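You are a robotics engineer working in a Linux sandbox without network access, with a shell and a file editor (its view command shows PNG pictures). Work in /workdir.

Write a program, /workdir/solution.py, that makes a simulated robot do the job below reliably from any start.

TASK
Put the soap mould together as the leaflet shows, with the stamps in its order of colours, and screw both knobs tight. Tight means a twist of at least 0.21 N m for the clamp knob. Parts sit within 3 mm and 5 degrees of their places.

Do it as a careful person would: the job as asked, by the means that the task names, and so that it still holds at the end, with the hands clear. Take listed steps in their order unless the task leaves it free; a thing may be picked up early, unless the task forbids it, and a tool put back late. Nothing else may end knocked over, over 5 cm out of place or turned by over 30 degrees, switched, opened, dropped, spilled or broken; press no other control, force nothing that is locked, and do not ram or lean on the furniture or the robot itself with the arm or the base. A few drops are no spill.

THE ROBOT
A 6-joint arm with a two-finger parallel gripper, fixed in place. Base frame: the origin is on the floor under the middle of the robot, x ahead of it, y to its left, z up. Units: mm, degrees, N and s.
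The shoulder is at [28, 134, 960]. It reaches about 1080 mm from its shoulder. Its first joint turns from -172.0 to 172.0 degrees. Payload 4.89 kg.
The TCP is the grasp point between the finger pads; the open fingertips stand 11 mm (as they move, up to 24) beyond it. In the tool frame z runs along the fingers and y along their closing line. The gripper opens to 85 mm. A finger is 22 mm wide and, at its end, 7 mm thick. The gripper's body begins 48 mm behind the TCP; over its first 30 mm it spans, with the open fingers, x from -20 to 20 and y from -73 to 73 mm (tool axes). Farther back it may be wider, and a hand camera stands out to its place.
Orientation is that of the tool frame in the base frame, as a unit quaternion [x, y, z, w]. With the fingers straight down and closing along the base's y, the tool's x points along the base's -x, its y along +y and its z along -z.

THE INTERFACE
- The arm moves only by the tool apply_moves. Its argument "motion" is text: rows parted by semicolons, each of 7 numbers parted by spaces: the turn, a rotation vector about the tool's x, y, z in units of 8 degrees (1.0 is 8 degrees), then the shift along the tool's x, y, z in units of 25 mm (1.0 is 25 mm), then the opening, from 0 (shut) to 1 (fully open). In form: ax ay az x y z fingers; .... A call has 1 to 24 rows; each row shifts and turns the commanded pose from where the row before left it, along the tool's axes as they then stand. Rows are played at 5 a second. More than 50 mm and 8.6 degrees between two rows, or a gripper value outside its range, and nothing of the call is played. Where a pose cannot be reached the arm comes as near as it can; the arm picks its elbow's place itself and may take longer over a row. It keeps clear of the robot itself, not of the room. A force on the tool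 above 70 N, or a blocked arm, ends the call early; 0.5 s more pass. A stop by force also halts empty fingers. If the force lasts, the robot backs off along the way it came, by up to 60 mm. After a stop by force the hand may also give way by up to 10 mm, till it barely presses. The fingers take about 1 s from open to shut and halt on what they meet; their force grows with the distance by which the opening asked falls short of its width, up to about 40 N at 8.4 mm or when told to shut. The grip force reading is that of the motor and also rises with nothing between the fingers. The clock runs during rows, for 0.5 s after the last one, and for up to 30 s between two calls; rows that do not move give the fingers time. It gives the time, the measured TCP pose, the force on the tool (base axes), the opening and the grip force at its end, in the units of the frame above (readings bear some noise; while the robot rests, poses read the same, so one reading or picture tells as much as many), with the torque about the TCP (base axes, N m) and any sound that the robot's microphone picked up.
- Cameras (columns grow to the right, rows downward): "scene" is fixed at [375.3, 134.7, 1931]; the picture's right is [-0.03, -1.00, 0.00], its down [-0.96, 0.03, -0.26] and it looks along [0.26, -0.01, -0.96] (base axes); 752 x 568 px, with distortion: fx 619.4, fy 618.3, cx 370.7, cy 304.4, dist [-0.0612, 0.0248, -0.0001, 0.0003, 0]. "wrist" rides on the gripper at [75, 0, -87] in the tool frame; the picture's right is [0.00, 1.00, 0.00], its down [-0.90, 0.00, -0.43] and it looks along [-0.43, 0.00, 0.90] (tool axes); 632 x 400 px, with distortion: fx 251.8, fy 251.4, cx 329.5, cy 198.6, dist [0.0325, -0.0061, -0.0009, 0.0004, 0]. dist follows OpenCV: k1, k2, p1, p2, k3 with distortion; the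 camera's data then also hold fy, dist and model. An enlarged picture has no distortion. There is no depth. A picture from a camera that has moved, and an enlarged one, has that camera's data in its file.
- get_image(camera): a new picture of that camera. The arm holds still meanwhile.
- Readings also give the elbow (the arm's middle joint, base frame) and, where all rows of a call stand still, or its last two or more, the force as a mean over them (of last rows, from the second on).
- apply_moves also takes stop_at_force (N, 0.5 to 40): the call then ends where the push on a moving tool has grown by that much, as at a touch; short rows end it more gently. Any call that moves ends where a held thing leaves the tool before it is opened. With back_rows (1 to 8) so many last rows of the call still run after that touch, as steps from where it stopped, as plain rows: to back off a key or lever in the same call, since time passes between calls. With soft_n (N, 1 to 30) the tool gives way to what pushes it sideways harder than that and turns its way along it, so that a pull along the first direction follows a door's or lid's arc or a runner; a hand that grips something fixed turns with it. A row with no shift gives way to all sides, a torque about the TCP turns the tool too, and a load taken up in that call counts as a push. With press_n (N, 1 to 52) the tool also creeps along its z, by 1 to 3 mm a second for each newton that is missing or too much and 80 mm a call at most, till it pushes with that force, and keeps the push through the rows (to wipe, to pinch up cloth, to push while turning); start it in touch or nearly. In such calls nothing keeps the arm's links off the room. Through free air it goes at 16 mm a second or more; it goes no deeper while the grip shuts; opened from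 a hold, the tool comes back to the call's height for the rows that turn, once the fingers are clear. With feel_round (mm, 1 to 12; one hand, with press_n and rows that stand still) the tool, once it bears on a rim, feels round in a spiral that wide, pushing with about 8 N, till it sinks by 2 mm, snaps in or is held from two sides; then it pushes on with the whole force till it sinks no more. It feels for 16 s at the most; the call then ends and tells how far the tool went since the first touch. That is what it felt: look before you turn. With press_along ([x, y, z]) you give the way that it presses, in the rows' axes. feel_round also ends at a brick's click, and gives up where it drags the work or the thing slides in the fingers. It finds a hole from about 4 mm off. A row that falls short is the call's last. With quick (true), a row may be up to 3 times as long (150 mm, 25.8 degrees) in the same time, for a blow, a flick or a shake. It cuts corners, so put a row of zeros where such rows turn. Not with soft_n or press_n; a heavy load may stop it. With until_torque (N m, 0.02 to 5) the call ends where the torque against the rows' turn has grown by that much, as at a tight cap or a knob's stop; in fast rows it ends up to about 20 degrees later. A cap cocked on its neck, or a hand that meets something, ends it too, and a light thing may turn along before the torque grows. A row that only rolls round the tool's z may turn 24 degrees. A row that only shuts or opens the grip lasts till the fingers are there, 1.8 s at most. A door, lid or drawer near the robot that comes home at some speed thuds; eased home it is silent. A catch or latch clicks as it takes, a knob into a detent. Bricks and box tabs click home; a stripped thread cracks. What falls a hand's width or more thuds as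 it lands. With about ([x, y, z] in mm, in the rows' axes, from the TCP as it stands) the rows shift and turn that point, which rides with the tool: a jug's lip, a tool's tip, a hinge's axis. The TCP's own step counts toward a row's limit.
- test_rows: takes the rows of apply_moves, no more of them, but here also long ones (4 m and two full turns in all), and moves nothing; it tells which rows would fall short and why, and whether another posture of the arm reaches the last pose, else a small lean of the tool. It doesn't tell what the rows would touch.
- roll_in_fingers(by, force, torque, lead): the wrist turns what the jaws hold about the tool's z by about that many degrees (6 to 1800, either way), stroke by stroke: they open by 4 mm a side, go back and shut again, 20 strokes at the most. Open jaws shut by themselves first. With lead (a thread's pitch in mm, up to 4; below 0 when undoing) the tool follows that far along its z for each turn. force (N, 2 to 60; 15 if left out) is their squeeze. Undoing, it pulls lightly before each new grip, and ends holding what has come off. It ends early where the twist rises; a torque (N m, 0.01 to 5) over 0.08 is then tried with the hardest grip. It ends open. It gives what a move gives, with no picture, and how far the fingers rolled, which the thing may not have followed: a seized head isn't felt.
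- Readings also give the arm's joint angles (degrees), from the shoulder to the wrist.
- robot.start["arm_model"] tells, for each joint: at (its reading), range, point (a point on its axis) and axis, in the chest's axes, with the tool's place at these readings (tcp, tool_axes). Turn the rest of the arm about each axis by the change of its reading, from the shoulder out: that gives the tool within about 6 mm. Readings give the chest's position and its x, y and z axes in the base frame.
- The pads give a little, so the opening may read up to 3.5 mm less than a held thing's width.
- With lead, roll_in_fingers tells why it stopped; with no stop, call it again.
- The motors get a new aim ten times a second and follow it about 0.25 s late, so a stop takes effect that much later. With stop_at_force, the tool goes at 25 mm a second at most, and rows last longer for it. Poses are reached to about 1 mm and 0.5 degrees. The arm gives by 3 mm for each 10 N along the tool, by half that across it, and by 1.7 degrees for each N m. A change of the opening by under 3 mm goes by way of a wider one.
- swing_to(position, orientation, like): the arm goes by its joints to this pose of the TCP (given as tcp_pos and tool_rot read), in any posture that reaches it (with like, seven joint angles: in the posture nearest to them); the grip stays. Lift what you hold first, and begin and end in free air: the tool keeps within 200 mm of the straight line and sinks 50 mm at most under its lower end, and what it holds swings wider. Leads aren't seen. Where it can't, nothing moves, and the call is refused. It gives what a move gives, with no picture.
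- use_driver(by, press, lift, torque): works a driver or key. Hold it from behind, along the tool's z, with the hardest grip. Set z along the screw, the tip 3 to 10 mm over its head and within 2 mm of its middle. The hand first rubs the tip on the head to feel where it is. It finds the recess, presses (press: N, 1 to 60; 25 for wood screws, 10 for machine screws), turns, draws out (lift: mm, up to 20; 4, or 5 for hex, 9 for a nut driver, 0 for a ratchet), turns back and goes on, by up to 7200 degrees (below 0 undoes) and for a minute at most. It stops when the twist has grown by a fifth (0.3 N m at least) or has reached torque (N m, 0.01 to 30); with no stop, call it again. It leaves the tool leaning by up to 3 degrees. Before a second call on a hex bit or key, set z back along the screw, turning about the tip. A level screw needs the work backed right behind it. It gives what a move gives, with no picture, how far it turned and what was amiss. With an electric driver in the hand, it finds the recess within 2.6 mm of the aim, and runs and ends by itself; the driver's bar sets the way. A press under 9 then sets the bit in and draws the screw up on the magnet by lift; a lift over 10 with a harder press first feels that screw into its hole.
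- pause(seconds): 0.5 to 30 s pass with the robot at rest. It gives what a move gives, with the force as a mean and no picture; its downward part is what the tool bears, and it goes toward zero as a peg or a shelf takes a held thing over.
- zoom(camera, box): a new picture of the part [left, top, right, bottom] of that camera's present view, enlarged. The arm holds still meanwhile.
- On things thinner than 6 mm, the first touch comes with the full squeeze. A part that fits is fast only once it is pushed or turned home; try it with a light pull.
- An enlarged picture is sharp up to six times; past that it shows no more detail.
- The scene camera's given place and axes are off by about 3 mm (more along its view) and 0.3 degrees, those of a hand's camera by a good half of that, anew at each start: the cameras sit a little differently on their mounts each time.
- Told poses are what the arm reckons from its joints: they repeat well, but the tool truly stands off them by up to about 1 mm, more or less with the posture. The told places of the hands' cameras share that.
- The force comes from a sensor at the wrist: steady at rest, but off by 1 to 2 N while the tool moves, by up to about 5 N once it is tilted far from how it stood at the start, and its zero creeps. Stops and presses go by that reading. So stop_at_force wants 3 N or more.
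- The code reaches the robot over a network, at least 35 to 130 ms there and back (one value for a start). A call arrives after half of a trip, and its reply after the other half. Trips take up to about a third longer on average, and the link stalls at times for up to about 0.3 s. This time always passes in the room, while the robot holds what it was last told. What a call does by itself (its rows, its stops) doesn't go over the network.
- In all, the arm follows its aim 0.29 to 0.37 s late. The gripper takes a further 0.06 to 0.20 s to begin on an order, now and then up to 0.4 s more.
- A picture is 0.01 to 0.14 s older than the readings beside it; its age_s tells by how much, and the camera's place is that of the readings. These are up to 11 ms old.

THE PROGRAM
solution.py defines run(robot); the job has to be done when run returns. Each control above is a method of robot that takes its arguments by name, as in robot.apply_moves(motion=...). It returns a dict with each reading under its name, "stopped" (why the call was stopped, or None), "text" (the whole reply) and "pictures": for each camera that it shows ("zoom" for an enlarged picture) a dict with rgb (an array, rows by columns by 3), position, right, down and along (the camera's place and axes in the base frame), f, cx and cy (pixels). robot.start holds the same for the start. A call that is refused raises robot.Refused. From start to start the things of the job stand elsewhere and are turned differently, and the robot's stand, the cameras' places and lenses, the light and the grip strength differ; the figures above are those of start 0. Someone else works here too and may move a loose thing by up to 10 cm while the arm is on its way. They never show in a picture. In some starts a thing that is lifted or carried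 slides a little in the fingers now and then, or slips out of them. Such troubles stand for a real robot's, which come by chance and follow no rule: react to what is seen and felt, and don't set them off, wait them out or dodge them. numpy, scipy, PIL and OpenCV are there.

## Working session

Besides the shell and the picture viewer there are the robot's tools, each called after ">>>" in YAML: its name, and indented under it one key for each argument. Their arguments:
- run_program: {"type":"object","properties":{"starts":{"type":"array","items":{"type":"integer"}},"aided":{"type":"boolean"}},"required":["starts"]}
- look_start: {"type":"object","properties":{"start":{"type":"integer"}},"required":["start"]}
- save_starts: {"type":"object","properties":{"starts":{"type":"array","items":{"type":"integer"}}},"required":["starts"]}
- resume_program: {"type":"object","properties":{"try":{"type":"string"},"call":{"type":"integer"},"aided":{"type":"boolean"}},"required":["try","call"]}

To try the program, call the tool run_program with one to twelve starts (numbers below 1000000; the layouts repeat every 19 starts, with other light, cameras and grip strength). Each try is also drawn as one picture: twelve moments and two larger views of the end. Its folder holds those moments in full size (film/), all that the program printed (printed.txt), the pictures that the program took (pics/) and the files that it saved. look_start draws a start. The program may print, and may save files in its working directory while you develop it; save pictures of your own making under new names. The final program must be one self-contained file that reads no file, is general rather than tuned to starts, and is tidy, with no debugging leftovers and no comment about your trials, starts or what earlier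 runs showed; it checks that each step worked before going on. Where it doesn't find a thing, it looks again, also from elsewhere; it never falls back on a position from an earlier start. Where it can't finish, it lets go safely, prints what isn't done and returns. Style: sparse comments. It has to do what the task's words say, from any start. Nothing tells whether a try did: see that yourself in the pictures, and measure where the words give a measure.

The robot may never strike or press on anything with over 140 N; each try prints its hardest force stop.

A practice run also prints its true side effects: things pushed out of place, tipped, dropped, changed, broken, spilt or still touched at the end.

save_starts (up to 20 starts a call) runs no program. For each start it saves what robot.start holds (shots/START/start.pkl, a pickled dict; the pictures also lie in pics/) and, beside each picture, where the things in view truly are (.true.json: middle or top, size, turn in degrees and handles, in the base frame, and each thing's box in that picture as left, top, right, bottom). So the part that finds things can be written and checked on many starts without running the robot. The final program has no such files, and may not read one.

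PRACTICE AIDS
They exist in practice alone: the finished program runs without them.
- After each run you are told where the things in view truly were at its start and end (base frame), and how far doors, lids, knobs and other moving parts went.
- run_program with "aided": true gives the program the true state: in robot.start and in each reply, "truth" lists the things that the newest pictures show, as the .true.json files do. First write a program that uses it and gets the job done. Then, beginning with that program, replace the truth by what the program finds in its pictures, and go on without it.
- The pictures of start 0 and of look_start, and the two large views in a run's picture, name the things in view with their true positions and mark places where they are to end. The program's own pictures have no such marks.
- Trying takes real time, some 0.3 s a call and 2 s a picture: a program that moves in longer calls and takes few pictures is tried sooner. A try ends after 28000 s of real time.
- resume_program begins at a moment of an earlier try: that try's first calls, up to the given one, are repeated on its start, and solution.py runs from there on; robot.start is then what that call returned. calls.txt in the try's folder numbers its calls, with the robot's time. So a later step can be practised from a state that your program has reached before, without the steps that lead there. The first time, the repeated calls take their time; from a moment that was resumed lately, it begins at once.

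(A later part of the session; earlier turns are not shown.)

View /workdir/runs/019_start29/film.png

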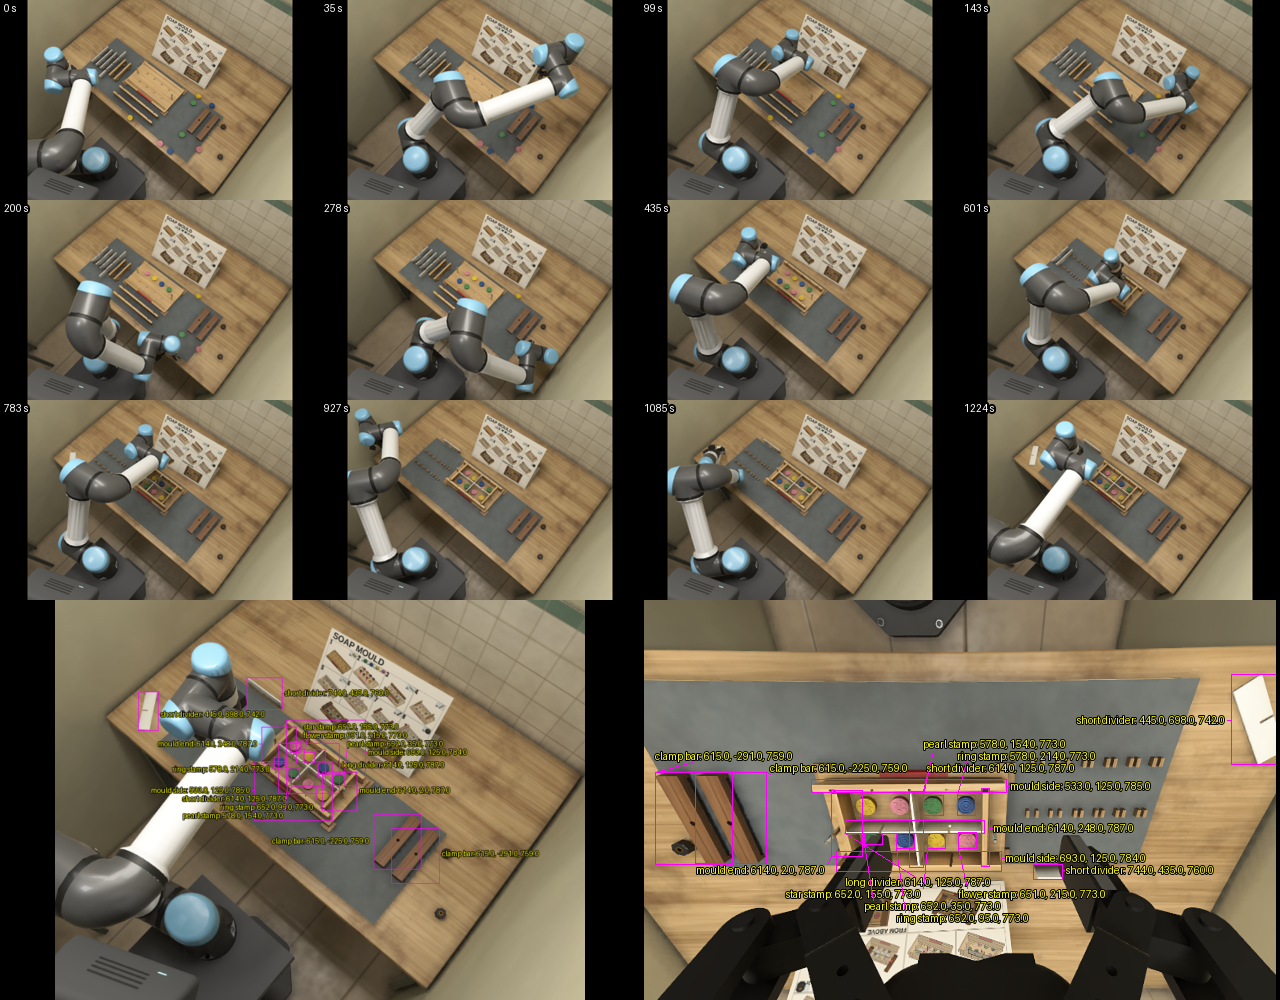

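```bash
cd /workdir; ls; ls src dev runs; wc -l src/*.py
```

```text
dev
pics
py
runs
shots
solution.py
src
start0
v
dev:
build.py
cal.pkl
cal10.pkl
collect.py
e1.py
e2.py
e3.py
e4.py
e5.py
e6.py
ex_head.py
exh.py
exi.py
ld.py
leaf.pkl
lib.py
log.py
m1.py
m2.py
meas.py
st_bars.pkl
st_cal.pkl
st_ends.pkl
st_knob.pkl
st_long.pkl
st_shorts.pkl
st_side.pkl
st_sides.pkl
stock19.pkl
stock20.pkl
stock21.pkl
stock22.pkl
stock23.pkl
stock24.pkl
stock25.pkl
stock26.pkl
stock27.pkl
stock28.pkl
stock29.pkl
stock30.pkl
stock31.pkl
stock32.pkl
stock33.pkl
stock34.pkl
stock35.pkl
stock36.pkl
stock37.pkl
t1.py
t2.py
t3.py
t4.py
t5.py
t6.py
t7.py
t8.py
t9.py
tmp.pkl
tmp2.pkl
vw.py

runs:
002_start1
003_start0
004_start0
005_start0
006_start0
007_start10
008_start10
009_start0
009_start3
010_start0
011_start0
012_start10
013_start10
014_start10
015_start10
016_start10
017_start19
017_start20
017_start21
017_start22
017_start23
017_start24
017_start25
017_start26
017_start27
017_start28
017_start29
017_start30
018_start31
018_start32
018_start33
018_start34
018_start35
018_start36
018_start37
019_start29

src:
a_geometry.py
b_kit.py
c_arm.py
d_vision.py
e_bench.py
f_find.py
g_plan.py
h_job.py
  156 src/a_geometry.py
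  167 src/b_kit.py
  145 src/c_arm.py
  236 src/d_vision.py
  117 src/e_bench.py
  274 src/f_find.py
  185 src/g_plan.py
  381 src/h_job.py
 1661 total
```

```bash
cd /workdir; cat src/a_geometry.py src/b_kit.py src/c_arm.py
```

```text
"""Assembles the soap mould from its leaflet. Units: mm, degrees, N; poses are 4 x 4 matrices."""
import functools
import itertools

import cv2
import numpy as np
from scipy import ndimage, optimize
from scipy.spatial.transform import Rotation

X, Y, Z = np.eye(3)


class Trouble(Exception):
    """A step went wrong in a way that a new look and a new try may mend."""


# ---------------------------------------------------------------- poses

def unit(v):
    return v / (np.linalg.norm(v, axis=-1, keepdims=True) + 1e-12)


def pose(rotation, position):
    T = np.eye(4)
    T[:3, :3], T[:3, 3] = rotation, position
    return T


def shift(x=0.0, y=0.0, z=0.0):
    return pose(np.eye(3), (x, y, z))


def turn(axis, degrees):
    return pose(cv2.Rodrigues(np.radians(degrees) * np.asarray(axis, float))[0], 0)


def twist(step):
    """The pose of a shift and a rotation vector in degrees."""
    return shift(*step[:3]) @ turn(step[3:], 1)


def inv(T):
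    return pose(T[:3, :3].T, -T[:3, :3].T @ T[:3, 3])


def carry(T, points):
    return np.asarray(points, float) @ T[:3, :3].T + T[:3, 3]


def gap(A, B):
    """Shift and rotation vector from A to B, in A's axes."""
    D = inv(A) @ B
    return np.r_[D[:3, 3], Rotation.from_matrix(D[:3, :3]).as_rotvec(degrees=True)]


def apart(A, B):
    step = gap(A, B)
    return np.linalg.norm(step[:3]), np.linalg.norm(step[3:])


def angle(u, v):
    return np.degrees(np.arccos(np.clip(unit(u) @ unit(v), -1, 1)))


def bearing(v):
    return np.degrees(np.arctan2(v[1], v[0]))


def swing(u, v):
    """The shortest turn that takes direction u to v."""
    axis = np.cross(u, v)
    return turn(unit(axis) if np.linalg.norm(axis) > 1e-9 else X, angle(u, v))


def about(point, T):
    return shift(*point) @ T @ shift(*-np.asarray(point, float))


def raised(T, height):
    return shift(z=height) @ T


def downward(position, heading, pitch=0.0):
    """A tool pose with the fingers down and the camera's side toward the heading."""
    return shift(*position) @ turn(Z, heading) @ turn(X, 180) @ turn(Y, pitch)


class Solid:
    """A box, or a cylinder round its own z."""

    def __init__(self, T, half, disc=False):
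        self.T, self.half, self.disc = T, np.asarray(half, float), disc

    def moved(self, T):
        return Solid(T @ self.T, self.half, self.disc)

    def distance(self, points):
        local = np.abs((points - self.T[:3, 3]) @ self.T[:3, :3])
        if self.disc:
            over = np.stack([np.hypot(local[..., 0], local[..., 1]), local[..., 2]], -1) - self.half[1:]
        else:
            over = local - self.half
        return np.sqrt((np.maximum(over, 0) ** 2).sum(-1)) + np.minimum(over.max(-1), 0)

    def entry(self, start, end, grow=0.0):
        """The share of the way from start to end at which a line enters; over 1 if it does not."""
        local, way = (start - self.T[:3, 3]) @ self.T[:3, :3], (end - start) @ self.T[:3, :3] + 1e-9
        half = self.half * ((0.85, 0.85, 1) if self.disc else 1) + grow
        a, b = (-half - local) / way, (half - local) / way
        enter, leave = np.minimum(a, b).max(-1), np.maximum(a, b).min(-1)
        return np.where((enter < leave) & (leave > 0), enter, np.inf)

    def hides(self, eye, points, grow=0.0):
        return self.entry(eye, points, grow) < 1

    def skin(self, spacing):
        """Points all over the surface."""
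        axes = [np.linspace(-h, h, int(np.ceil(2 * h / spacing)) + 1) for h in self.half]
        grid = np.stack(np.meshgrid(*axes, indexing="ij"), -1).reshape(-1, 3)
        grid = grid[(np.abs(grid) >= self.half - 1e-6).any(1)]
        if self.disc:
            grid[:, :2] *= np.minimum(1, self.half[0] / (np.hypot(*grid[:, :2].T) + 1e-9))[:, None]
        return carry(self.T, grid)


def block(xs, ys, zs, disc=False):
    low, high = np.sort([xs, ys, zs], axis=1).T
    return Solid(shift(*(low + high) / 2), (high - low) / 2, disc)


class Obstacles:
    def __init__(self, solids):
        self.solids = solids
        self.poses, self.halves = np.array([s.T for s in solids]), np.array([s.half for s in solids])

    def room(self, points, radii=0.0):
        """The least distance to some balls, counted up to 30 mm."""
        middle = (points.min(0) + points.max(0)) / 2
        spread = (np.linalg.norm(points - middle, axis=1) + radii).max()
        local = np.einsum("ni,nij->nj", middle - self.poses[:, :3, 3], self.poses[:, :3, :3])
        bounds = np.linalg.norm(np.maximum(np.abs(local) - self.halves, 0), axis=1) - spread
        least = 30.0
        for index in np.argsort(bounds):
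            if bounds[index] > least or least < -3:
                break
            least = min(least, (self.solids[index].distance(points) - radii).min())
        return least

    def ground(self, points, depth=120.0):
        """The height of the first surface under each point."""
        middle, spread = points.mean(0), np.ptp(points, axis=0).max()
        shares = [solid.entry(points, points - depth * Z, -1.2)
                  for solid in self.solids if solid.distance(middle) < spread + depth]
        return points[:, 2] + 1.2 - depth * np.clip(np.min(shares + [np.ones(len(points))], axis=0), 0, 1)


# ---------------------------------------------------------------- the kit
# The mould's frame lies in the middle of the base's top face, x pointing away from the red mark.
# A part's frame lies in its middle, x along its length, z up as it is fitted, slots toward +y.

MAT, TABLE = -18.0, -27.0
MAT_X, MAT_Y = (-238.0, 118.0), (-449.0, 449.0)
TABLE_X, TABLE_Y = (-275.0, 575.0), (-660.0, 660.0)
WALL_TOP = 40.0
STUD_Y, STUD_TOP = 139.0, 68.5
BENCH_HEIGHT = 740.0
HUES = {"green": 125, "blue": 220, "yellow": 47, "pink": 348}
MATERIALS = {  # hue, saturation and value, with the leaflet's paper at 200
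    "green": ((105, 155), (0.22, 1), (40, 999)), "blue": ((205, 235), (0.36, 1), (40, 999)),
    "yellow": ((43, 62), (0.47, 1), (70, 999)), "pink": ((315, 359), (0.17, 0.55), (70, 999)),
    "brown": ((10, 29), (0.17, 0.62), (45, 190)), "wood": ((28, 45), (0.14, 0.55), (115, 999)),
    "white": ((0, 360), (0, 0.14), (150, 999)), "black": ((0, 360), (0, 0.5), (0, 72))}


def edge(a, b, normal_1, normal_2, spacing=4.0):
    """Rows of point, direction and the normals of the two faces that meet there."""
    a, b = np.asarray(a, float), np.asarray(b, float)
    length = np.linalg.norm(b - a)
    margin = min(1.5, 0.3 * length) / length
    share = np.linspace(margin, 1 - margin, max(3, int(length / spacing)))[:, None]
    return np.hstack([a + share * (b - a), np.tile(np.r_[unit(b - a), normal_1, normal_2], (len(share), 1))])


def ring(centre, radius, face, count=36, wall=True, lobes=0.0):
    turns = np.arange(count) * 2 * np.pi / count

    def rim(t):
        return (radius - lobes * (1 + np.cos(8 * t)))[:, None] * np.c_[np.cos(t), np.sin(t), 0 * t]

    along = unit(rim(turns + 1e-3) - rim(turns - 1e-3))
    faces = np.tile(face, (count, 1))
    return np.hstack([centre + rim(turns), along, faces, np.cross(along, Z) if wall else faces])


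def marking(xs, ys, spacing=4.0):
    corners = [(xs[i], ys[j], 0) for i, j in ((0, 0), (1, 0), (1, 1), (0, 1))]
    return [edge(a, b, Z, Z, spacing) for a, b in zip(corners, corners[1:] + corners[:1])]


def prism(outline, depth, axes=(X, Y, Z)):
    """The edges of a counter-clockwise outline drawn out along the third axis."""
    u, v, w = axes
    corners = [a * u + b * v for a, b in outline]
    lines = []
    for a, b, c in zip(corners, corners[1:] + corners[:1], corners[2:] + corners[:2]):
        normal, following = unit(np.cross(b - a, w)), unit(np.cross(c - b, w))
        for face in (w, -w):
            lines.append(edge(a + face * depth / 2, b + face * depth / 2, face, normal))
        if np.cross(normal, following) @ w > 0:
            lines.append(edge(b - w * depth / 2, b + w * depth / 2, normal, following))
    return lines


def slotted(length, width, slots, depth, flipped=False):
    """A rectangle with slots, given as (place, width), in its upper side."""
    outline = [(-length / 2, -width / 2), (length / 2, -width / 2), (length / 2, width / 2)]
    for place, size in sorted(slots, reverse=True):
        outline += [(place + size / 2, width / 2), (place + size / 2, width / 2 - depth),
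                    (place - size / 2, width / 2 - depth), (place - size / 2, width / 2)]
    outline.append((-length / 2, width / 2))
    return [(-a, -b) for a, b in outline] if flipped else outline


class Shape:
    def __init__(self, name, size, lines, material, twins=(), disc=False):
        self.name, self.size, self.material = name, np.array(size, float), material
        self.edges = np.vstack(lines)
        self.line = np.concatenate([[i] * len(rows) for i, rows in enumerate(lines)])
        self.twins = [np.eye(4)] + list(twins)  # turns that leave it the same
        self.disc = disc
        self.solid = Solid(np.eye(4), self.size / 2, disc)


def wall(name, size, slots):
    lines = prism(slotted(size[0], size[1], slots, 4), size[2])
    return Shape(name, size, lines, "wood", [turn(Y, 180)])


def divider(name, length, places, from_below):
    outline = slotted(length, 40, [(place, 4.5) for place in places], 20, from_below)
    return Shape(name, (length, 4, 40), prism(outline, 4, (X, Z, -Y)), "white", [turn(Z, 180)])


def clamp_bar():
    lines = prism(slotted(185.4, 19.5, [(0, 169.5)], 7.5, True), 36, (X, Z, -Y))
    lines += [ring(9.75 * Z, 4.85, Z, 20, False), ring(-2.25 * Z, 4.85, -Z, 20, False)]
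    return Shape("clamp bar", (185.4, 36, 19.5), lines, "brown", [turn(Z, 180)])


def stamp(colour):
    lines = [ring(4.5 * Z, 17, Z, 48), ring(-6 * Z, 17, -Z, 48)]
    return Shape(colour + " stamp", (34, 34, 12), lines, colour, [turn(Z, a) for a in range(15, 360, 15)], True)


def knob():
    lines = [ring(9 * Z, 6.05, Z, 24, False), ring(9 * Z, 4.3, Z, 24, False),
             ring(7.8 * Z, 15.9, Z, 64, False, 0.85), ring(-9 * Z, 15.9, -Z, 64, True, 0.85)]
    return Shape("knob", (32, 32, 18), lines, "black", [turn(Z, a) for a in range(45, 360, 45)], True)


def mould_base():
    lines = marking((-97.9, 97.9), (-164.8, 164.8), 8) + marking((-97.9, -87.9), (-59.4, 59.4))[:3]
    for x in (-78, 78):
        lines += marking((x - 6.1, x + 6.1), (-155.6, 155.6), 8)
    lines += [ring((x, y, 6.45), 3, Z, 16, False) for x, y in PEGS]
    lines += [ring((0, y, STUD_TOP), 3, Z, 16, False) for y in (-STUD_Y, STUD_Y)]
    base = Shape("base", (196, 330, 18), lines, "wood")
    base.solid = block((-98, 98), (-165, 165), (MAT, 0))
    return base


def leaflet_pose(x, y, yaw):
    """The leaflet standing with the middle of its foot at x, y; its own x runs to the right, its y up."""
    return shift(x, y, TABLE + 5) @ turn(Z, yaw - 90) @ turn(X, 60) @ shift(y=148.5)


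PEGS = [(x, y) for x in (37, -37) for y in (90, 30, -30, -90)]  # in the leaflet's reading order
SIDE = wall("mould side", (309.4, 12, 45), [(-123, 10.5), (-60, 4.5), (0, 4.5), (60, 4.5), (123, 10.5)])
END = wall("mould end", (151, 10, 40), [(0, 4.5)])
LONG = divider("long divider", 243, (-60, 0, 60), False)
SHORT = divider("short divider", 151, (0,), True)
BAR, KNOB, BASE = clamp_bar(), knob(), mould_base()
STAMPS = {colour: stamp(colour) for colour in HUES}
LEAFLET = Shape("leaflet", (420, 297, 2), marking((-210, 210), (-148.5, 148.5), 10), "white")
LEAFLET_ROOM = block((-290, 290), (-150, 170), (-200, 35)).moved(leaflet_pose(150, 0, 0))  # where the leaflet may stand
KIT = {SIDE: 2, END: 2, LONG: 1, SHORT: 3, BAR: 2, KNOB: 2, **{shape: 2 for shape in STAMPS.values()}}


class Place:
    """Where a part belongs, and how far above that it meets its peg, slot or stud.

    A board goes in corner first: tipping holds its roll and pitch and how far short of the slot's corner it starts.
    """

    def __init__(self, shape, T, mouth, tipping=None):
        self.shape, self.T, self.mouth, self.tipping = shape, T, mouth, tipping


def places(order):
    """The leaflet's steps, given its order of colours."""
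    return ([Place(STAMPS[colour], shift(x, y, 6), 6.5) for colour, (x, y) in zip(order, PEGS)]
            + [Place(SIDE, shift(78 * s, 0, 17.5) @ turn(Z, 90 * s), 5, (8, 1, 1.8, 1.8)) for s in (1, -1)]
            + [Place(END, shift(0, 123 * s, 20) @ turn(Z, 90 + 90 * s), 40, (8, 2, 1.5, 1.8)) for s in (1, -1)]
            + [Place(LONG, shift(0, 0, 20) @ turn(Z, 90), 40, (10, 1.3, 1.5, 1.6))]
            + [Place(SHORT, shift(0, y, 20), 40, (10, 2, 1.5, 1.6)) for y in (0, 60, -60)]
            + [Place(BAR, shift(0, STUD_Y * s, 42.25), STUD_TOP - 40) for s in (1, -1)]
            + [Place(KNOB, shift(0, STUD_Y * s, 61), STUD_TOP - 52) for s in (1, -1)])


def fixtures():
    """What stands fast, in the mould's frame."""
    solids = [block(TABLE_X, TABLE_Y, (TABLE - 60, TABLE)), block(MAT_X, MAT_Y, (TABLE - 5, MAT)), BASE.solid,
              block((TABLE_X[1] + 10, 800), (-800, 800), (-800, 1500))]
    for sign in (-1, 1):
        solids.append(block((-1500, 800), (sign * 672, sign * 900), (-800, 1500)))
        solids.append(block((-4, 4), (sign * STUD_Y - 4, sign * STUD_Y + 4), (0, STUD_TOP), True))
        solids += [block((x * 74, x * 111), (sign * 140, sign * 178), (MAT, MAT + 10)) for x in (-1, 1)]
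    solids += [block((x - 3.5, x + 3.5), (y - 3.5, y + 3.5), (0, 6.5), True) for x, y in PEGS]
    for x, (y, slot) in itertools.product((-105, -15), zip((215, 259, 302, 341, 380, 419), (5.5, 5.5) + (2.5,) * 4)):
        solids += [block((x - 8, x + 8), (y + s * slot, y + s * (slot + 7)), (MAT, MAT + 13)) for s in (-1, 1)]
    return solids


# ---------------------------------------------------------------- the arm

FULL_OPEN = 85.0
ROLL_LIMIT = 167.0
CAMERA_PITCH = 25.5
CAMERA = shift(75, 0, -87) @ turn(Y, -CAMERA_PITCH) @ turn(Z, 90)


def tip_length(opening):
    """How far the fingertips stand beyond the TCP."""
    return np.sqrt(57.5 ** 2 - (opening / 2 - 5.7) ** 2) - 33


def finger_solids(opening):
    tip, inner = tip_length(opening), opening / 2
    solids = [block((-20, 20), (-38, 38), (-100, -62))]
    for s in (-1, 1):
        solids += [block((-11, 11), (s * inner, s * (inner + 7.5)), (tip - 18, tip)),
                   block((-11, 11), (s * inner, s * (inner + 14)), (tip - 37, tip - 18)),
                   block((-16, 16), (s * inner, s * (inner + 32)), (tip - 55, tip - 37)),
                   block((-20, 20), (s * 8, s * max(inner + 33, 54)), (-64, tip - 55)),
                   block((-14, 14), (s * 30, s * 75), (-96, -56))]
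    return solids


@functools.lru_cache(None)
def hand_balls(opening):
    """The fingers and the rest of the hand, each as points and radii in the tool's frame."""
    solids = finger_solids(opening)
    fingers = np.vstack([solid.skin(5) for solid in solids if solid.half[0] < 12])
    links = np.vstack([solid.skin(12) for solid in solids if solid.half[0] >= 12])
    balls = np.array([(0, 0, -105, 45), (0, 0, -140, 45), (0, 0, -175, 45), (81, 0, -100, 26), (55, 0, -118, 17),
                      (-48, 0, -95, 24), (-48, 0, -118, 24)], float)
    return (fingers, 0.0), (links, 2.0), (balls[:, :3], balls[:, 3])


class Arm:
    UPPER, FORE, OFFSET, WRIST, TOOL = 425.0, 392.0, 134.0, 100.0, 242.0

    def __init__(self, robot):
        self.robot = robot
        self.origin = np.add(robot.start["chest position"], robot.start["arm_model"]["point"][0])
        self.opening = FULL_OPEN
        self.read(robot.start)
        self.aim = self.T

    def read(self, reply):
        self.reply = reply
        self.T = pose(Rotation.from_quat(reply["tool_rot"]).as_matrix(), reply["tcp_pos"])
        self.force = np.array(reply.get("mean force", reply["contact_force"]))
        self.width = reply["gripper_width"]
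        return reply

    def posture(self, T):
        """The last joint's angle and the links as balls, or None if T is out of reach."""
        z = T[:3, 2]
        wrist = T[:3, 3] - self.TOOL * z
        offset = wrist - self.origin
        if np.hypot(*offset[:2]) < 260:
            return None
        pan = np.arctan2(offset[1], offset[0]) - np.arcsin(self.OFFSET / np.hypot(*offset[:2]))
        ahead, left = np.array([np.cos(pan), np.sin(pan), 0]), np.array([-np.sin(pan), np.cos(pan), 0])
        if abs(z @ left) > 0.9:
            return None
        outward = unit(np.cross(z, left))
        knuckle = wrist - self.WRIST * outward
        span = knuckle - self.OFFSET * left - self.origin
        length = np.linalg.norm(span)
        if not 190 < length < self.UPPER + self.FORE - 8:
            return None
        lift = np.arctan2(span @ ahead, span[2]) - np.arccos(
            (self.UPPER ** 2 + length ** 2 - self.FORE ** 2) / (2 * self.UPPER * length))
        elbow = self.origin + self.UPPER * (np.sin(lift) * ahead + np.cos(lift) * Z)
        roll = np.degrees(np.arctan2(z @ np.cross(-outward, T[:3, 0]), -outward @ T[:3, 0]))
        links = [(wrist + 60 * z, wrist - 30 * z, 3, 48), (wrist, knuckle - 30 * outward, 3, 48),
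                 (knuckle, self.origin + span - 30 * left, 4, 50), (self.origin + span, elbow, 8, 48),
                 (elbow - 20 * left, elbow + 160 * left, 3, 68)]
        return (roll, np.vstack([np.linspace(a, b, n) for a, b, n, _ in links]),
                np.concatenate([[r] * n for _, _, n, r in links]))

    def reaches(self, T):
        found = self.posture(T)
        return found is not None and abs(found[0]) < ROLL_LIMIT

    def between(self, A, B, stride=45.0, sweep=8.0):
        """Poses from A to B in a straight line, the wrist rolling the way that its joint allows."""
        tilt = swing(A[:3, 2], B[:3, 2])
        lean = gap(np.eye(4), tilt)[3:]
        roll = gap(pose((tilt @ A)[:3, :3], 0), pose(B[:3, :3], 0))[5]
        ends = self.posture(A), self.posture(B)
        if None not in ends:
            travel = ends[1][0] - ends[0][0]
            pan = bearing(B[:3, 3] - self.origin) - bearing(A[:3, 3] - self.origin)
            roll += 360 * round((travel - pan - roll) / 360)
        count = max(np.linalg.norm(B[:3, 3] - A[:3, 3]) / stride, (abs(roll) + np.linalg.norm(lean)) / sweep, 1)
        return [pose((turn(lean, s) @ A @ turn(Z, s * roll))[:3, :3], A[:3, 3] + s * (B[:3, 3] - A[:3, 3]))
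                for s in np.linspace(0, 1, int(np.ceil(count)) + 1)[1:]]

    def play(self, poses, **options):
        """Moves through the poses, one row each. True if nothing ended the move early."""
        for first in range(0, len(poses), 24):
            rows = []
            for T in poses[first:first + 24]:
                step = gap(self.aim, T)
                rows.append(" ".join("%.5f" % v for v in (*step[3:] / 8, *step[:3] / 25, self.opening / FULL_OPEN)))
                self.aim = T
            reply = self.read(self.robot.apply_moves(motion="; ".join(rows), **options))
            if reply["stopped"] or "out of reach" in reply["text"]:
                self.aim = self.T
                return False
        return True

    def move(self, *stops, stride=45.0, rest=0, **options):
        poses, last = [], self.aim
        for T in stops:
            if max(apart(last, T)) > 0.01:
                poses += poses[-1:] + self.between(last, T, stride)
            last = T
        return self.play((poses or [last]) + [last] * rest, **options)

    def travel(self, *stops, rest=0):
        """A move through free air; the reckoned aim is trimmed by the readings before and after it."""
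        self.aim = self.aim @ twist(0.7 * gap(self.aim, self.T))
        return self.move(*stops, rest=rest)

    def settle(self, T, within=0.25):
        """Brings the tool as near to T as it will come. Each try starts higher, as small steps are ignored."""
        self.travel(T, rest=1)
        for _ in range(3):
            error = gap(self.T, T)
            if np.hypot(*error[:2]) < within and abs(error[2]) < 1 and np.abs(error[3:]).max() < 0.2:
                break
            self.aim = self.T
            self.play([raised(T, 3), raised(T, 1.5), T, T])

    def set_fingers(self, opening):
        self.opening = float(np.clip(opening, 0, FULL_OPEN))
        self.play([self.aim])

    def still(self):
        """The force at rest."""
        self.play([self.aim] * 2)
        return self.force
```

```bash
cd /workdir; cat src/h_job.py
```

```text
# ---------------------------------------------------------------- looking

class Scout:
    """Takes the camera round the bench and keeps the bench's list of parts true."""
    STATIONS = ((-170, 0), (-170, 380), (40, 380), (40, 0), (40, -380), (-170, -380))

    def __init__(self, arm, eye, bench):
        self.arm, self.eye, self.bench = arm, eye, bench
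        self.white = self.order = None

    def aim_camera(self, place, heading, pitch):
        """Takes the camera to a place in the mould's frame, or as near to it as there is room."""
        bench = self.bench
        obstacles = Obstacles(bench.solids())
        place, home = carry(bench.frame, place), np.array([520, bench.frame[1, 3], place[2] + bench.frame[2, 3]])
        for share in np.linspace(0, 1, 31):
            T = downward((0, 0, 0), heading + bearing(bench.frame[:3, 0]), pitch - 45 * share * (pitch > 0))
            T = shift(*(place + share * (home - place) - carry(T, CAMERA[:3, 3]))) @ T
            if bench.room(T, obstacles, self.arm.opening) > 22:
                return bench.go(T)
        raise Trouble("there is no clear place to look from")

    def panoramas(self, spots, height):
        stations = []
        for x, y in spots:
            self.aim_camera((x, y, height), 180, 10)
            stations.append(self.eye.panorama())
        return stations

    def find_mould(self):
        for place in ((580, 220, 1200), (680, 220, 1150), (500, 50, 1150), (500, 400, 1150)):
            self.bench.go(downward(place, 180, 5))
            T = find_base(self.eye.panorama())
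            if T is not None:
                return self.bench.set_mould(T)
        raise Trouble("the base is not to be seen")

    def calibrate(self, views):
        """Views of the base from several sides give both its pose and the camera's seat on the hand."""
        slack = (5, 5, 3, 0.3, 0.3, 2)
        T, _ = fit(BASE, self.bench.mould, views[:2], (), slack, 5, (3, 2, 1))
        T, backing = fit(BASE, T, views, (), slack, 0, (4, 3, 2, 1.2, 0.7, 0.5, 0.5), self.eye)
        if backing < 0.6:
            raise Trouble("the base does not look as it should")
        self.bench.set_mould(T)

    def read_leaflet(self):
        frame = self.bench.frame
        for place in ((-90, 0, 400), (-130, -80, 380), (-130, 80, 380), (-40, 0, 430)):
            self.aim_camera(place, 180, -28)
            room = [(x, y, z) for x, z in ((120, TABLE), (370, 240)) for y in (-300, 300)]
            T = find_leaflet(self.eye.shoot(carry(frame, room), 1)[0], frame)
            if T is not None:
                self.bench.set_leaflet(T)
                plan = read_plan(self.eye.shoot(carry(T, [(x, y, 0) for x in (0, 210) for y in (-50, -150)]), 1)[0], T)
                if plan:
                    self.white, self.order = plan
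                    return
        raise Trouble("the leaflet cannot be read")

    def first_look(self):
        self.find_mould()
        views = []
        for place, heading, pitch in (((-110, 0, 290), 180, 0), ((-40, 110, 250), 115, 0), ((-60, 0, 230), 180, 12),
                                      ((-40, -110, 250), 255, 0), ((-190, 0, 260), 180, -12)):
            self.aim_camera(place, heading, pitch)
            views += self.eye.shoot(carry(self.bench.mould, BASE.edges[:, :3]), 2.2)
        self.calibrate(views)
        self.read_leaflet()
        stations = self.panoramas(self.STATIONS, 450)
        self.calibrate(views + sum(stations, []))
        take_stock(stations, self.bench, (-290, 330), (-665, 665), self.white, (MAT, TABLE))
        self.search()

    def search(self, around=None):
        """Looks for missing parts, first round a point if one is given, then all over the table."""
        bench, heights = self.bench, (MAT, TABLE, 0, 12, WALL_TOP)
        if around is not None and any(map(bench.missing, KIT)):
            x, y, _ = bench.local(around)
            stations = self.panoramas(((x - 60, y - 100), (x - 150, y), (x - 60, y + 100)), 340)
            take_stock(stations, bench, (max(x - 260, -330), x + 260), (y - 270, y + 270), self.white, heights)
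        if any(map(bench.missing, KIT)):
            stations = self.panoramas(np.add(self.STATIONS, np.random.uniform(-50, 50, 2)), 430)
            take_stock(stations, bench, (-330, 400), (-665, 665), self.white, heights)

    def sighting(self, part, views=None):
        """The part in the given views, or from where the hand is."""
        if views is None:
            views = self.eye.shoot(part.solid.skin(25), 2)
        return Sighting(part.shape, views, self.bench.solids(part), self.white)

    def inspect(self, part):
        """Measures a part from close by. If it is no longer there, it is searched for."""
        bench, shape, views = self.bench, part.shape, []
        lower = 25 if upward(part.T) == 0 else 0
        for lean, around in ((30 + lower, 35), (14 + lower, -60)):
            bench.go(bench.vantage(part.T[:3, 3], 190 + shape.size[0] / 4, lean, around))
            views += self.sighting(part).views
        T, sureness = self.sighting(part, views).recognise(part.T, 4)
        if sureness < 0.66:
            bench.forget(part)
            raise Trouble("a %s is not where it was" % shape.name)
        part.T = T

    def measure_hold(self):
        """Sees how the held part sits in the fingers."""
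        bench, part = self.bench, self.bench.held
        part.T = self.arm.T @ bench.hold
        sighting = self.sighting(part)
        if not sighting.views:
            raise Trouble("the held part is out of sight")
        tool, across = sighting.views[0].tool, np.abs(bench.hold[1, :3]) > 0.7
        slack = np.r_[np.where(across, 0.4, 1.5), np.where(across, 2, 0.4)]
        T, sureness = sighting.fit(tool @ bench.hold, slack)
        if sureness < 0.8:
            steps = itertools.product((-6, -3, 0, 3, 6), (-3, 0, 3, 6, 10), np.arange(-4, 5) * (8 if part.shape.disc else 3))
            guesses = [tool @ shift(x, 0, z) @ about(15 * Z, turn(Y, pitch)) @ bench.hold for x, z, pitch in steps]
            slid, better = sighting.best(sighting.fit(guess, slack, (2.5, 1.5, 0.7)) for guess in guesses)
            if better > sureness + 0.05:
                T, sureness = sighting.fit(slid, slack)
        if sureness < 0.55:
            raise Trouble("the %s does not sit in the fingers as it should" % part.shape.name)
        bench.hold = inv(tool) @ T


# ---------------------------------------------------------------- handling

# Steps of a board's leading corner at the slot's mouth: shares of the start's offsets along and across, more
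# millimetres along and across, height, and shares of the roll and pitch.
TIP_IN = ((1, 1, 0, 0, 6, 1, 1), (1, 1, 0, 0, 1, 1, 1), (1, 1, 0, 0, -2, 1, 1), (1, 1, 0, 0, -2.5, 1, 1),
          (0, 1, 0, 0, -2.5, 1, 1), (0, 1, 1, 0, -2.5, 1, 1), (0, 1, 1, 0, -2.5, 1, 0.5), (0, 1, 1, 0, -2.5, 1, 0),
          (0, 1, 1, 0, -3, 1, 0), (0, 0, 1, 0, -3.5, 1, 0), (0, 0, 1, 1.2, -3.5, 1, 0), (0, 0, 1, 1.2, -3.5, 1, 0),
          (0, 0, 1, 1.2, -3.5, 0.66, 0), (0, 0, 1, 1.2, -3.5, 0.33, 0), (0, 0, 1, 1.2, -3.5, 0, 0),
          (0, 0, 1, 1, -4, -0.1, 0), (0, 0, 0, 0, -5, 0, 0), (0, 0, 0, 0, -7, 0, 0), (0, 0, 0, 0, -7, 0, 0))
THREAD_PITCH, THREAD_START, TIGHT = 1.25, 9.0, 0.35


class Hand:
    """Picks parts up, puts them down and fits them."""

    def __init__(self, robot, arm, bench, scout):
        self.robot, self.arm, self.bench, self.scout = robot, arm, bench, scout
        self.grip = None

    def holding(self):
        return self.grip.width - min(4.5, 0.6 * self.grip.width) < self.arm.width < self.grip.width + 2.5

    def check_hold(self):
        if not self.holding():
            raise Trouble("the %s has left the fingers" % self.bench.held.shape.name)

    def pick(self, part, move):
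        arm, bench, grip = self.arm, self.bench, move.grip
        if abs(arm.width - grip.width - grip.play) > 1.5:
            arm.set_fingers(grip.width + grip.play)
        tool = move.start @ inv(grip.hold)
        bench.go(tool @ shift(z=-APPROACH))
        T, sureness = self.scout.sighting(part).fit(part.T, np.r_[0.3 + 1.2 * (np.abs(part.T[2, :3]) < 0.7), 0.3, 0.3, 0.5])
        if sureness < 0.6 or apart(T, part.T)[0] > 3:
            raise Trouble("a %s is not where it was" % part.shape.name)
        tool, part.T = T @ inv(part.T) @ tool, T
        arm.settle(tool @ shift(z=4 - APPROACH), 0.5)
        before = arm.still()
        arm.move(tool @ shift(z=2 * grip.shallow), stride=4 if grip.shallow else 45, stop_at_force=8, rest=2)
        push = (before - arm.force) @ tool[:3, 2]
        if gap(arm.T, tool)[2] > 2.5:
            raise Trouble("the fingers met something beside the %s" % part.shape.name)
        if push > 2:
            arm.aim = arm.T
            arm.move(arm.T @ shift(z=-0.2 * push - 0.6))
        arm.set_fingers(0)
        arm.still()
        self.grip = grip
        if not self.holding():
            raise Trouble("the fingers did not close on the %s" % part.shape.name)
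        offset = gap(tool, arm.T)
        bench.held, bench.hold = part, shift(-offset[0], 0, -offset[2]) @ grip.hold
        lift = 25 + bench.mould[2, 3] + WALL_TOP * (np.abs(bench.local(T[:3, 3])[:2]) < BASE.size[:2] / 2).all() - T[2, 3]
        if not arm.move(raised(arm.aim, 12), raised(arm.aim, np.clip(lift, 25, 50)), stride=12, rest=1):
            raise Trouble("the %s did not come up" % part.shape.name)
        self.check_hold()
        self.scout.measure_hold()

    def present(self, T, height):
        """Takes the held part to some height over T, and gives the tool's pose for T as the part then sits."""
        bench = self.bench
        bench.go(raised(T, height) @ inv(bench.hold))
        self.check_hold()
        self.scout.measure_hold()
        tool = T @ inv(bench.hold)
        if bench.room(tool, Obstacles(bench.solids()), self.grip.width + 4) < -2:
            raise Trouble("the %s has slid too far in the fingers" % bench.held.shape.name)
        return tool

    def let_go(self):
        arm, bench = self.arm, self.bench
        arm.aim = arm.T
        bench.held.T = arm.T @ bench.hold
        bench.held = None
        arm.set_fingers(self.grip.width + min(self.grip.play, 10))
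        arm.move(arm.aim @ shift(z=-APPROACH - 10), stride=14, rest=1)

    def set_down(self, T):
        arm = self.arm
        tool = self.present(T, 25)
        arm.settle(raised(tool, 8), 1)
        arm.move(raised(tool, -1.5), stride=2.5, stop_at_force=5, rest=2)
        self.check_hold()
        self.let_go()

    def push_home(self, tool):
        """Lowers the held part, wiggling it where it catches. True if the tool gets down to this pose's height."""
        arm = self.arm
        for radius in (1.8, 2.8, None):
            arm.move(pose(tool[:3, :3], (*arm.aim[:2, 3], tool[2, 3] - 2.5)), stride=4, stop_at_force=10, rest=2)
            self.check_hold()
            height = arm.T[2, 3] - tool[2, 3]
            if height < 1.8 or not radius:
                return height < 1.8
            middle = raised(tool, height - 2.5)
            circles = zip(np.linspace(0.8, radius, 18), np.arange(18) * np.pi / 3)
            arm.play([shift(r * np.cos(a), r * np.sin(a)) @ middle for r, a in circles] + [middle])

    def insert(self, place, seat):
        arm, bench = self.arm, self.bench
        for _ in range(3):
            tool = self.present(seat, place.mouth + (14 if place.shape.disc else 24))
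            if place.shape is KNOB:
                level = swing(tool[:3, 2], -Z) @ tool
                tool = shift(*(seat[:3, 3] + THREAD_START * Z - (level @ bench.hold)[:3, 3])) @ level
            if place.tipping:
                along, across = place.tipping[2:]
                arm.travel(tipped(place, seat, -along, -across, 12, 1, 1) @ inv(bench.hold))
                arm.play([tipped(place, seat, x - a * along, y - b * across, z, roll, pitch) @ inv(bench.hold)
                          for a, b, x, y, z, roll, pitch in TIP_IN])
            else:
                arm.settle(raised(tool, place.mouth + 4 - THREAD_START * (place.shape is KNOB)))
            if self.push_home(tool):
                return self.screw(seat) if place.shape is KNOB else self.let_go()
            arm.aim = arm.T
            arm.move(raised(arm.T, 4), raised(arm.T, place.mouth + 14 - arm.T[2, 3] + tool[2, 3]), stride=10)
        raise Trouble("the %s does not go in" % place.shape.name)

    def screw(self, seat):
        """Turns the held knob down its stud until the twist says that it is tight."""
        arm, bench = self.arm, self.bench
        knob, stopped = bench.held, None
        for _ in range(6):
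            stopped = arm.read(self.robot.roll_in_fingers(by=900, force=25, torque=TIGHT, lead=THREAD_PITCH))["stopped"]
            if stopped:
                break
        knob.tight = "twist" in (stopped or "")
        self.let_go()
        knob.T = pose(seat[:3, :3], (*seat[:2, 3], knob.T[2, 3]))

    def recover(self):
        """Leaves the hand empty and clear after some trouble."""
        arm, bench = self.arm, self.bench
        arm.aim = arm.T
        arm.still()
        if bench.held and not self.holding():
            bench.held.T = arm.T @ bench.hold
            bench.forget(bench.held)
            bench.held = None
        if not bench.held:
            if arm.opening == 0:
                arm.set_fingers(arm.width + 12)
            if bench.room(arm.T, Obstacles(bench.solids()), arm.width) < 25:
                arm.move(arm.T @ shift(z=-APPROACH), stride=14, stop_at_force=15)
            return
        arm.move(raised(arm.T, 45), stride=12, stop_at_force=25)
        self.set_down(Planner(bench, bench.held, None).parking(Grip(bench.hold, self.grip.width, 7, shallow=True)))


# ---------------------------------------------------------------- the job

class Job:
    def __init__(self, robot):
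        self.arm = Arm(robot)
        self.bench = Bench(self.arm)
        self.scout = Scout(self.arm, Eye(robot, self.arm), self.bench)
        self.hand = Hand(robot, self.arm, self.bench, self.scout)
        self.left, self.last = None, None

    def seated(self, part, place):
        seat = self.bench.mould @ place.T
        if part.shape.disc:
            off, tilt = np.linalg.norm(part.T[:3, 3] - seat[:3, 3]), angle(part.T[:3, 2], seat[:3, 2])
        else:
            off, tilt = min((apart(part.T @ twin, seat) for twin in part.shape.twins), key=lambda pair: pair[1])
        return off < 2.4 and tilt < 4 and (part.tight or part.shape is not KNOB)

    def choose(self, place):
        bench = self.bench
        self.scout.search(bench.gone[-1].T[:3, 3] if bench.gone else None) if bench.missing(place.shape) else None
        loose = [part for part in bench.parts if part.shape is place.shape and not part.fitted]
        if not loose:
            raise Trouble("no %s is to be seen" % place.shape.name)

        def rank(part):
            distance = np.linalg.norm(bench.local(part.T[:3, 3]) - place.T[:3, 3])
            return distance > 20, part.failures, part is not self.last, upward(part.T) != 2, distance

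        return min(loose, key=rank)

    def make_room(self, part, place):
        """Puts aside the loose part that lies nearest to this one or to its place."""
        bench = self.bench
        points = np.vstack([part.solid.skin(10), place.shape.solid.moved(bench.mould @ place.T).skin(10)])
        others = [other for other in bench.parts if other is not part and not other.fitted]
        for other in sorted(others, key=lambda other: other.solid.distance(points).min()):
            if other.solid.distance(points).min() < 50:
                self.scout.inspect(other)
                move = Planner(bench, other, None).next_move()
                if move:
                    self.hand.pick(other, move)
                    return self.hand.set_down(move.end)

    def advance(self, place):
        """One grip toward filling the place. True once a part is seen to sit there."""
        scout, hand = self.scout, self.hand
        part = self.last = self.choose(place)
        part.failures += 1
        self.arm.opening = place.shape.size[1] + 14
        scout.inspect(part)
        if not self.seated(part, place):
            move = Planner(self.bench, part, place).next_move()
            if not move:
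                if part.failures > 1:
                    self.make_room(part, place)
                raise Trouble("there is no room to grip a %s" % place.shape.name)
            hand.pick(part, move)
            if not move.final:
                hand.set_down(move.end)
                part.failures -= 1
                return False
            hand.insert(place, move.end)
            part.T, sureness = scout.sighting(part).fit(part.T, (1.2, 1.2, 1.2, 1.5, 1.5, 1.5))
            if sureness < 0.7 or not self.seated(part, place):
                return False
        part.T, part.fitted = self.bench.mould @ place.T, True
        return True

    def fill(self, place):
        for _ in range(14):
            try:
                if self.bench.held:
                    self.hand.recover()
                if self.advance(place):
                    return
            except Trouble as trouble:
                print("%s; trying again" % trouble)
                if not self.bench.held:
                    self.hand.recover()
        raise Trouble("the %s could not be fitted" % place.shape.name)

    def assemble(self):
        self.scout.first_look()
        self.left = places(self.scout.order)
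        while self.left:
            self.fill(self.left[0])
            self.left.pop(0)

    def stand_clear(self):
        if self.bench.held:
            self.hand.recover()
        self.arm.opening = FULL_OPEN if self.bench.room(self.arm.T, Obstacles(self.bench.solids()), FULL_OPEN) > 5 else self.arm.opening
        self.bench.go(downward((450, 230, 1090), 180))


def run(robot):
    job = Job(robot)
    for stage in (job.assemble, job.stand_clear):
        try:
            stage()
        except (Trouble, robot.Refused) as trouble:
            print("Stopped: %s." % trouble)
    if job.left == []:
        print("The mould is together and both knobs are tight.")
    else:
        print("Not done: %s." % ("all parts" if job.left is None else ", ".join(place.shape.name for place in job.left)))
```

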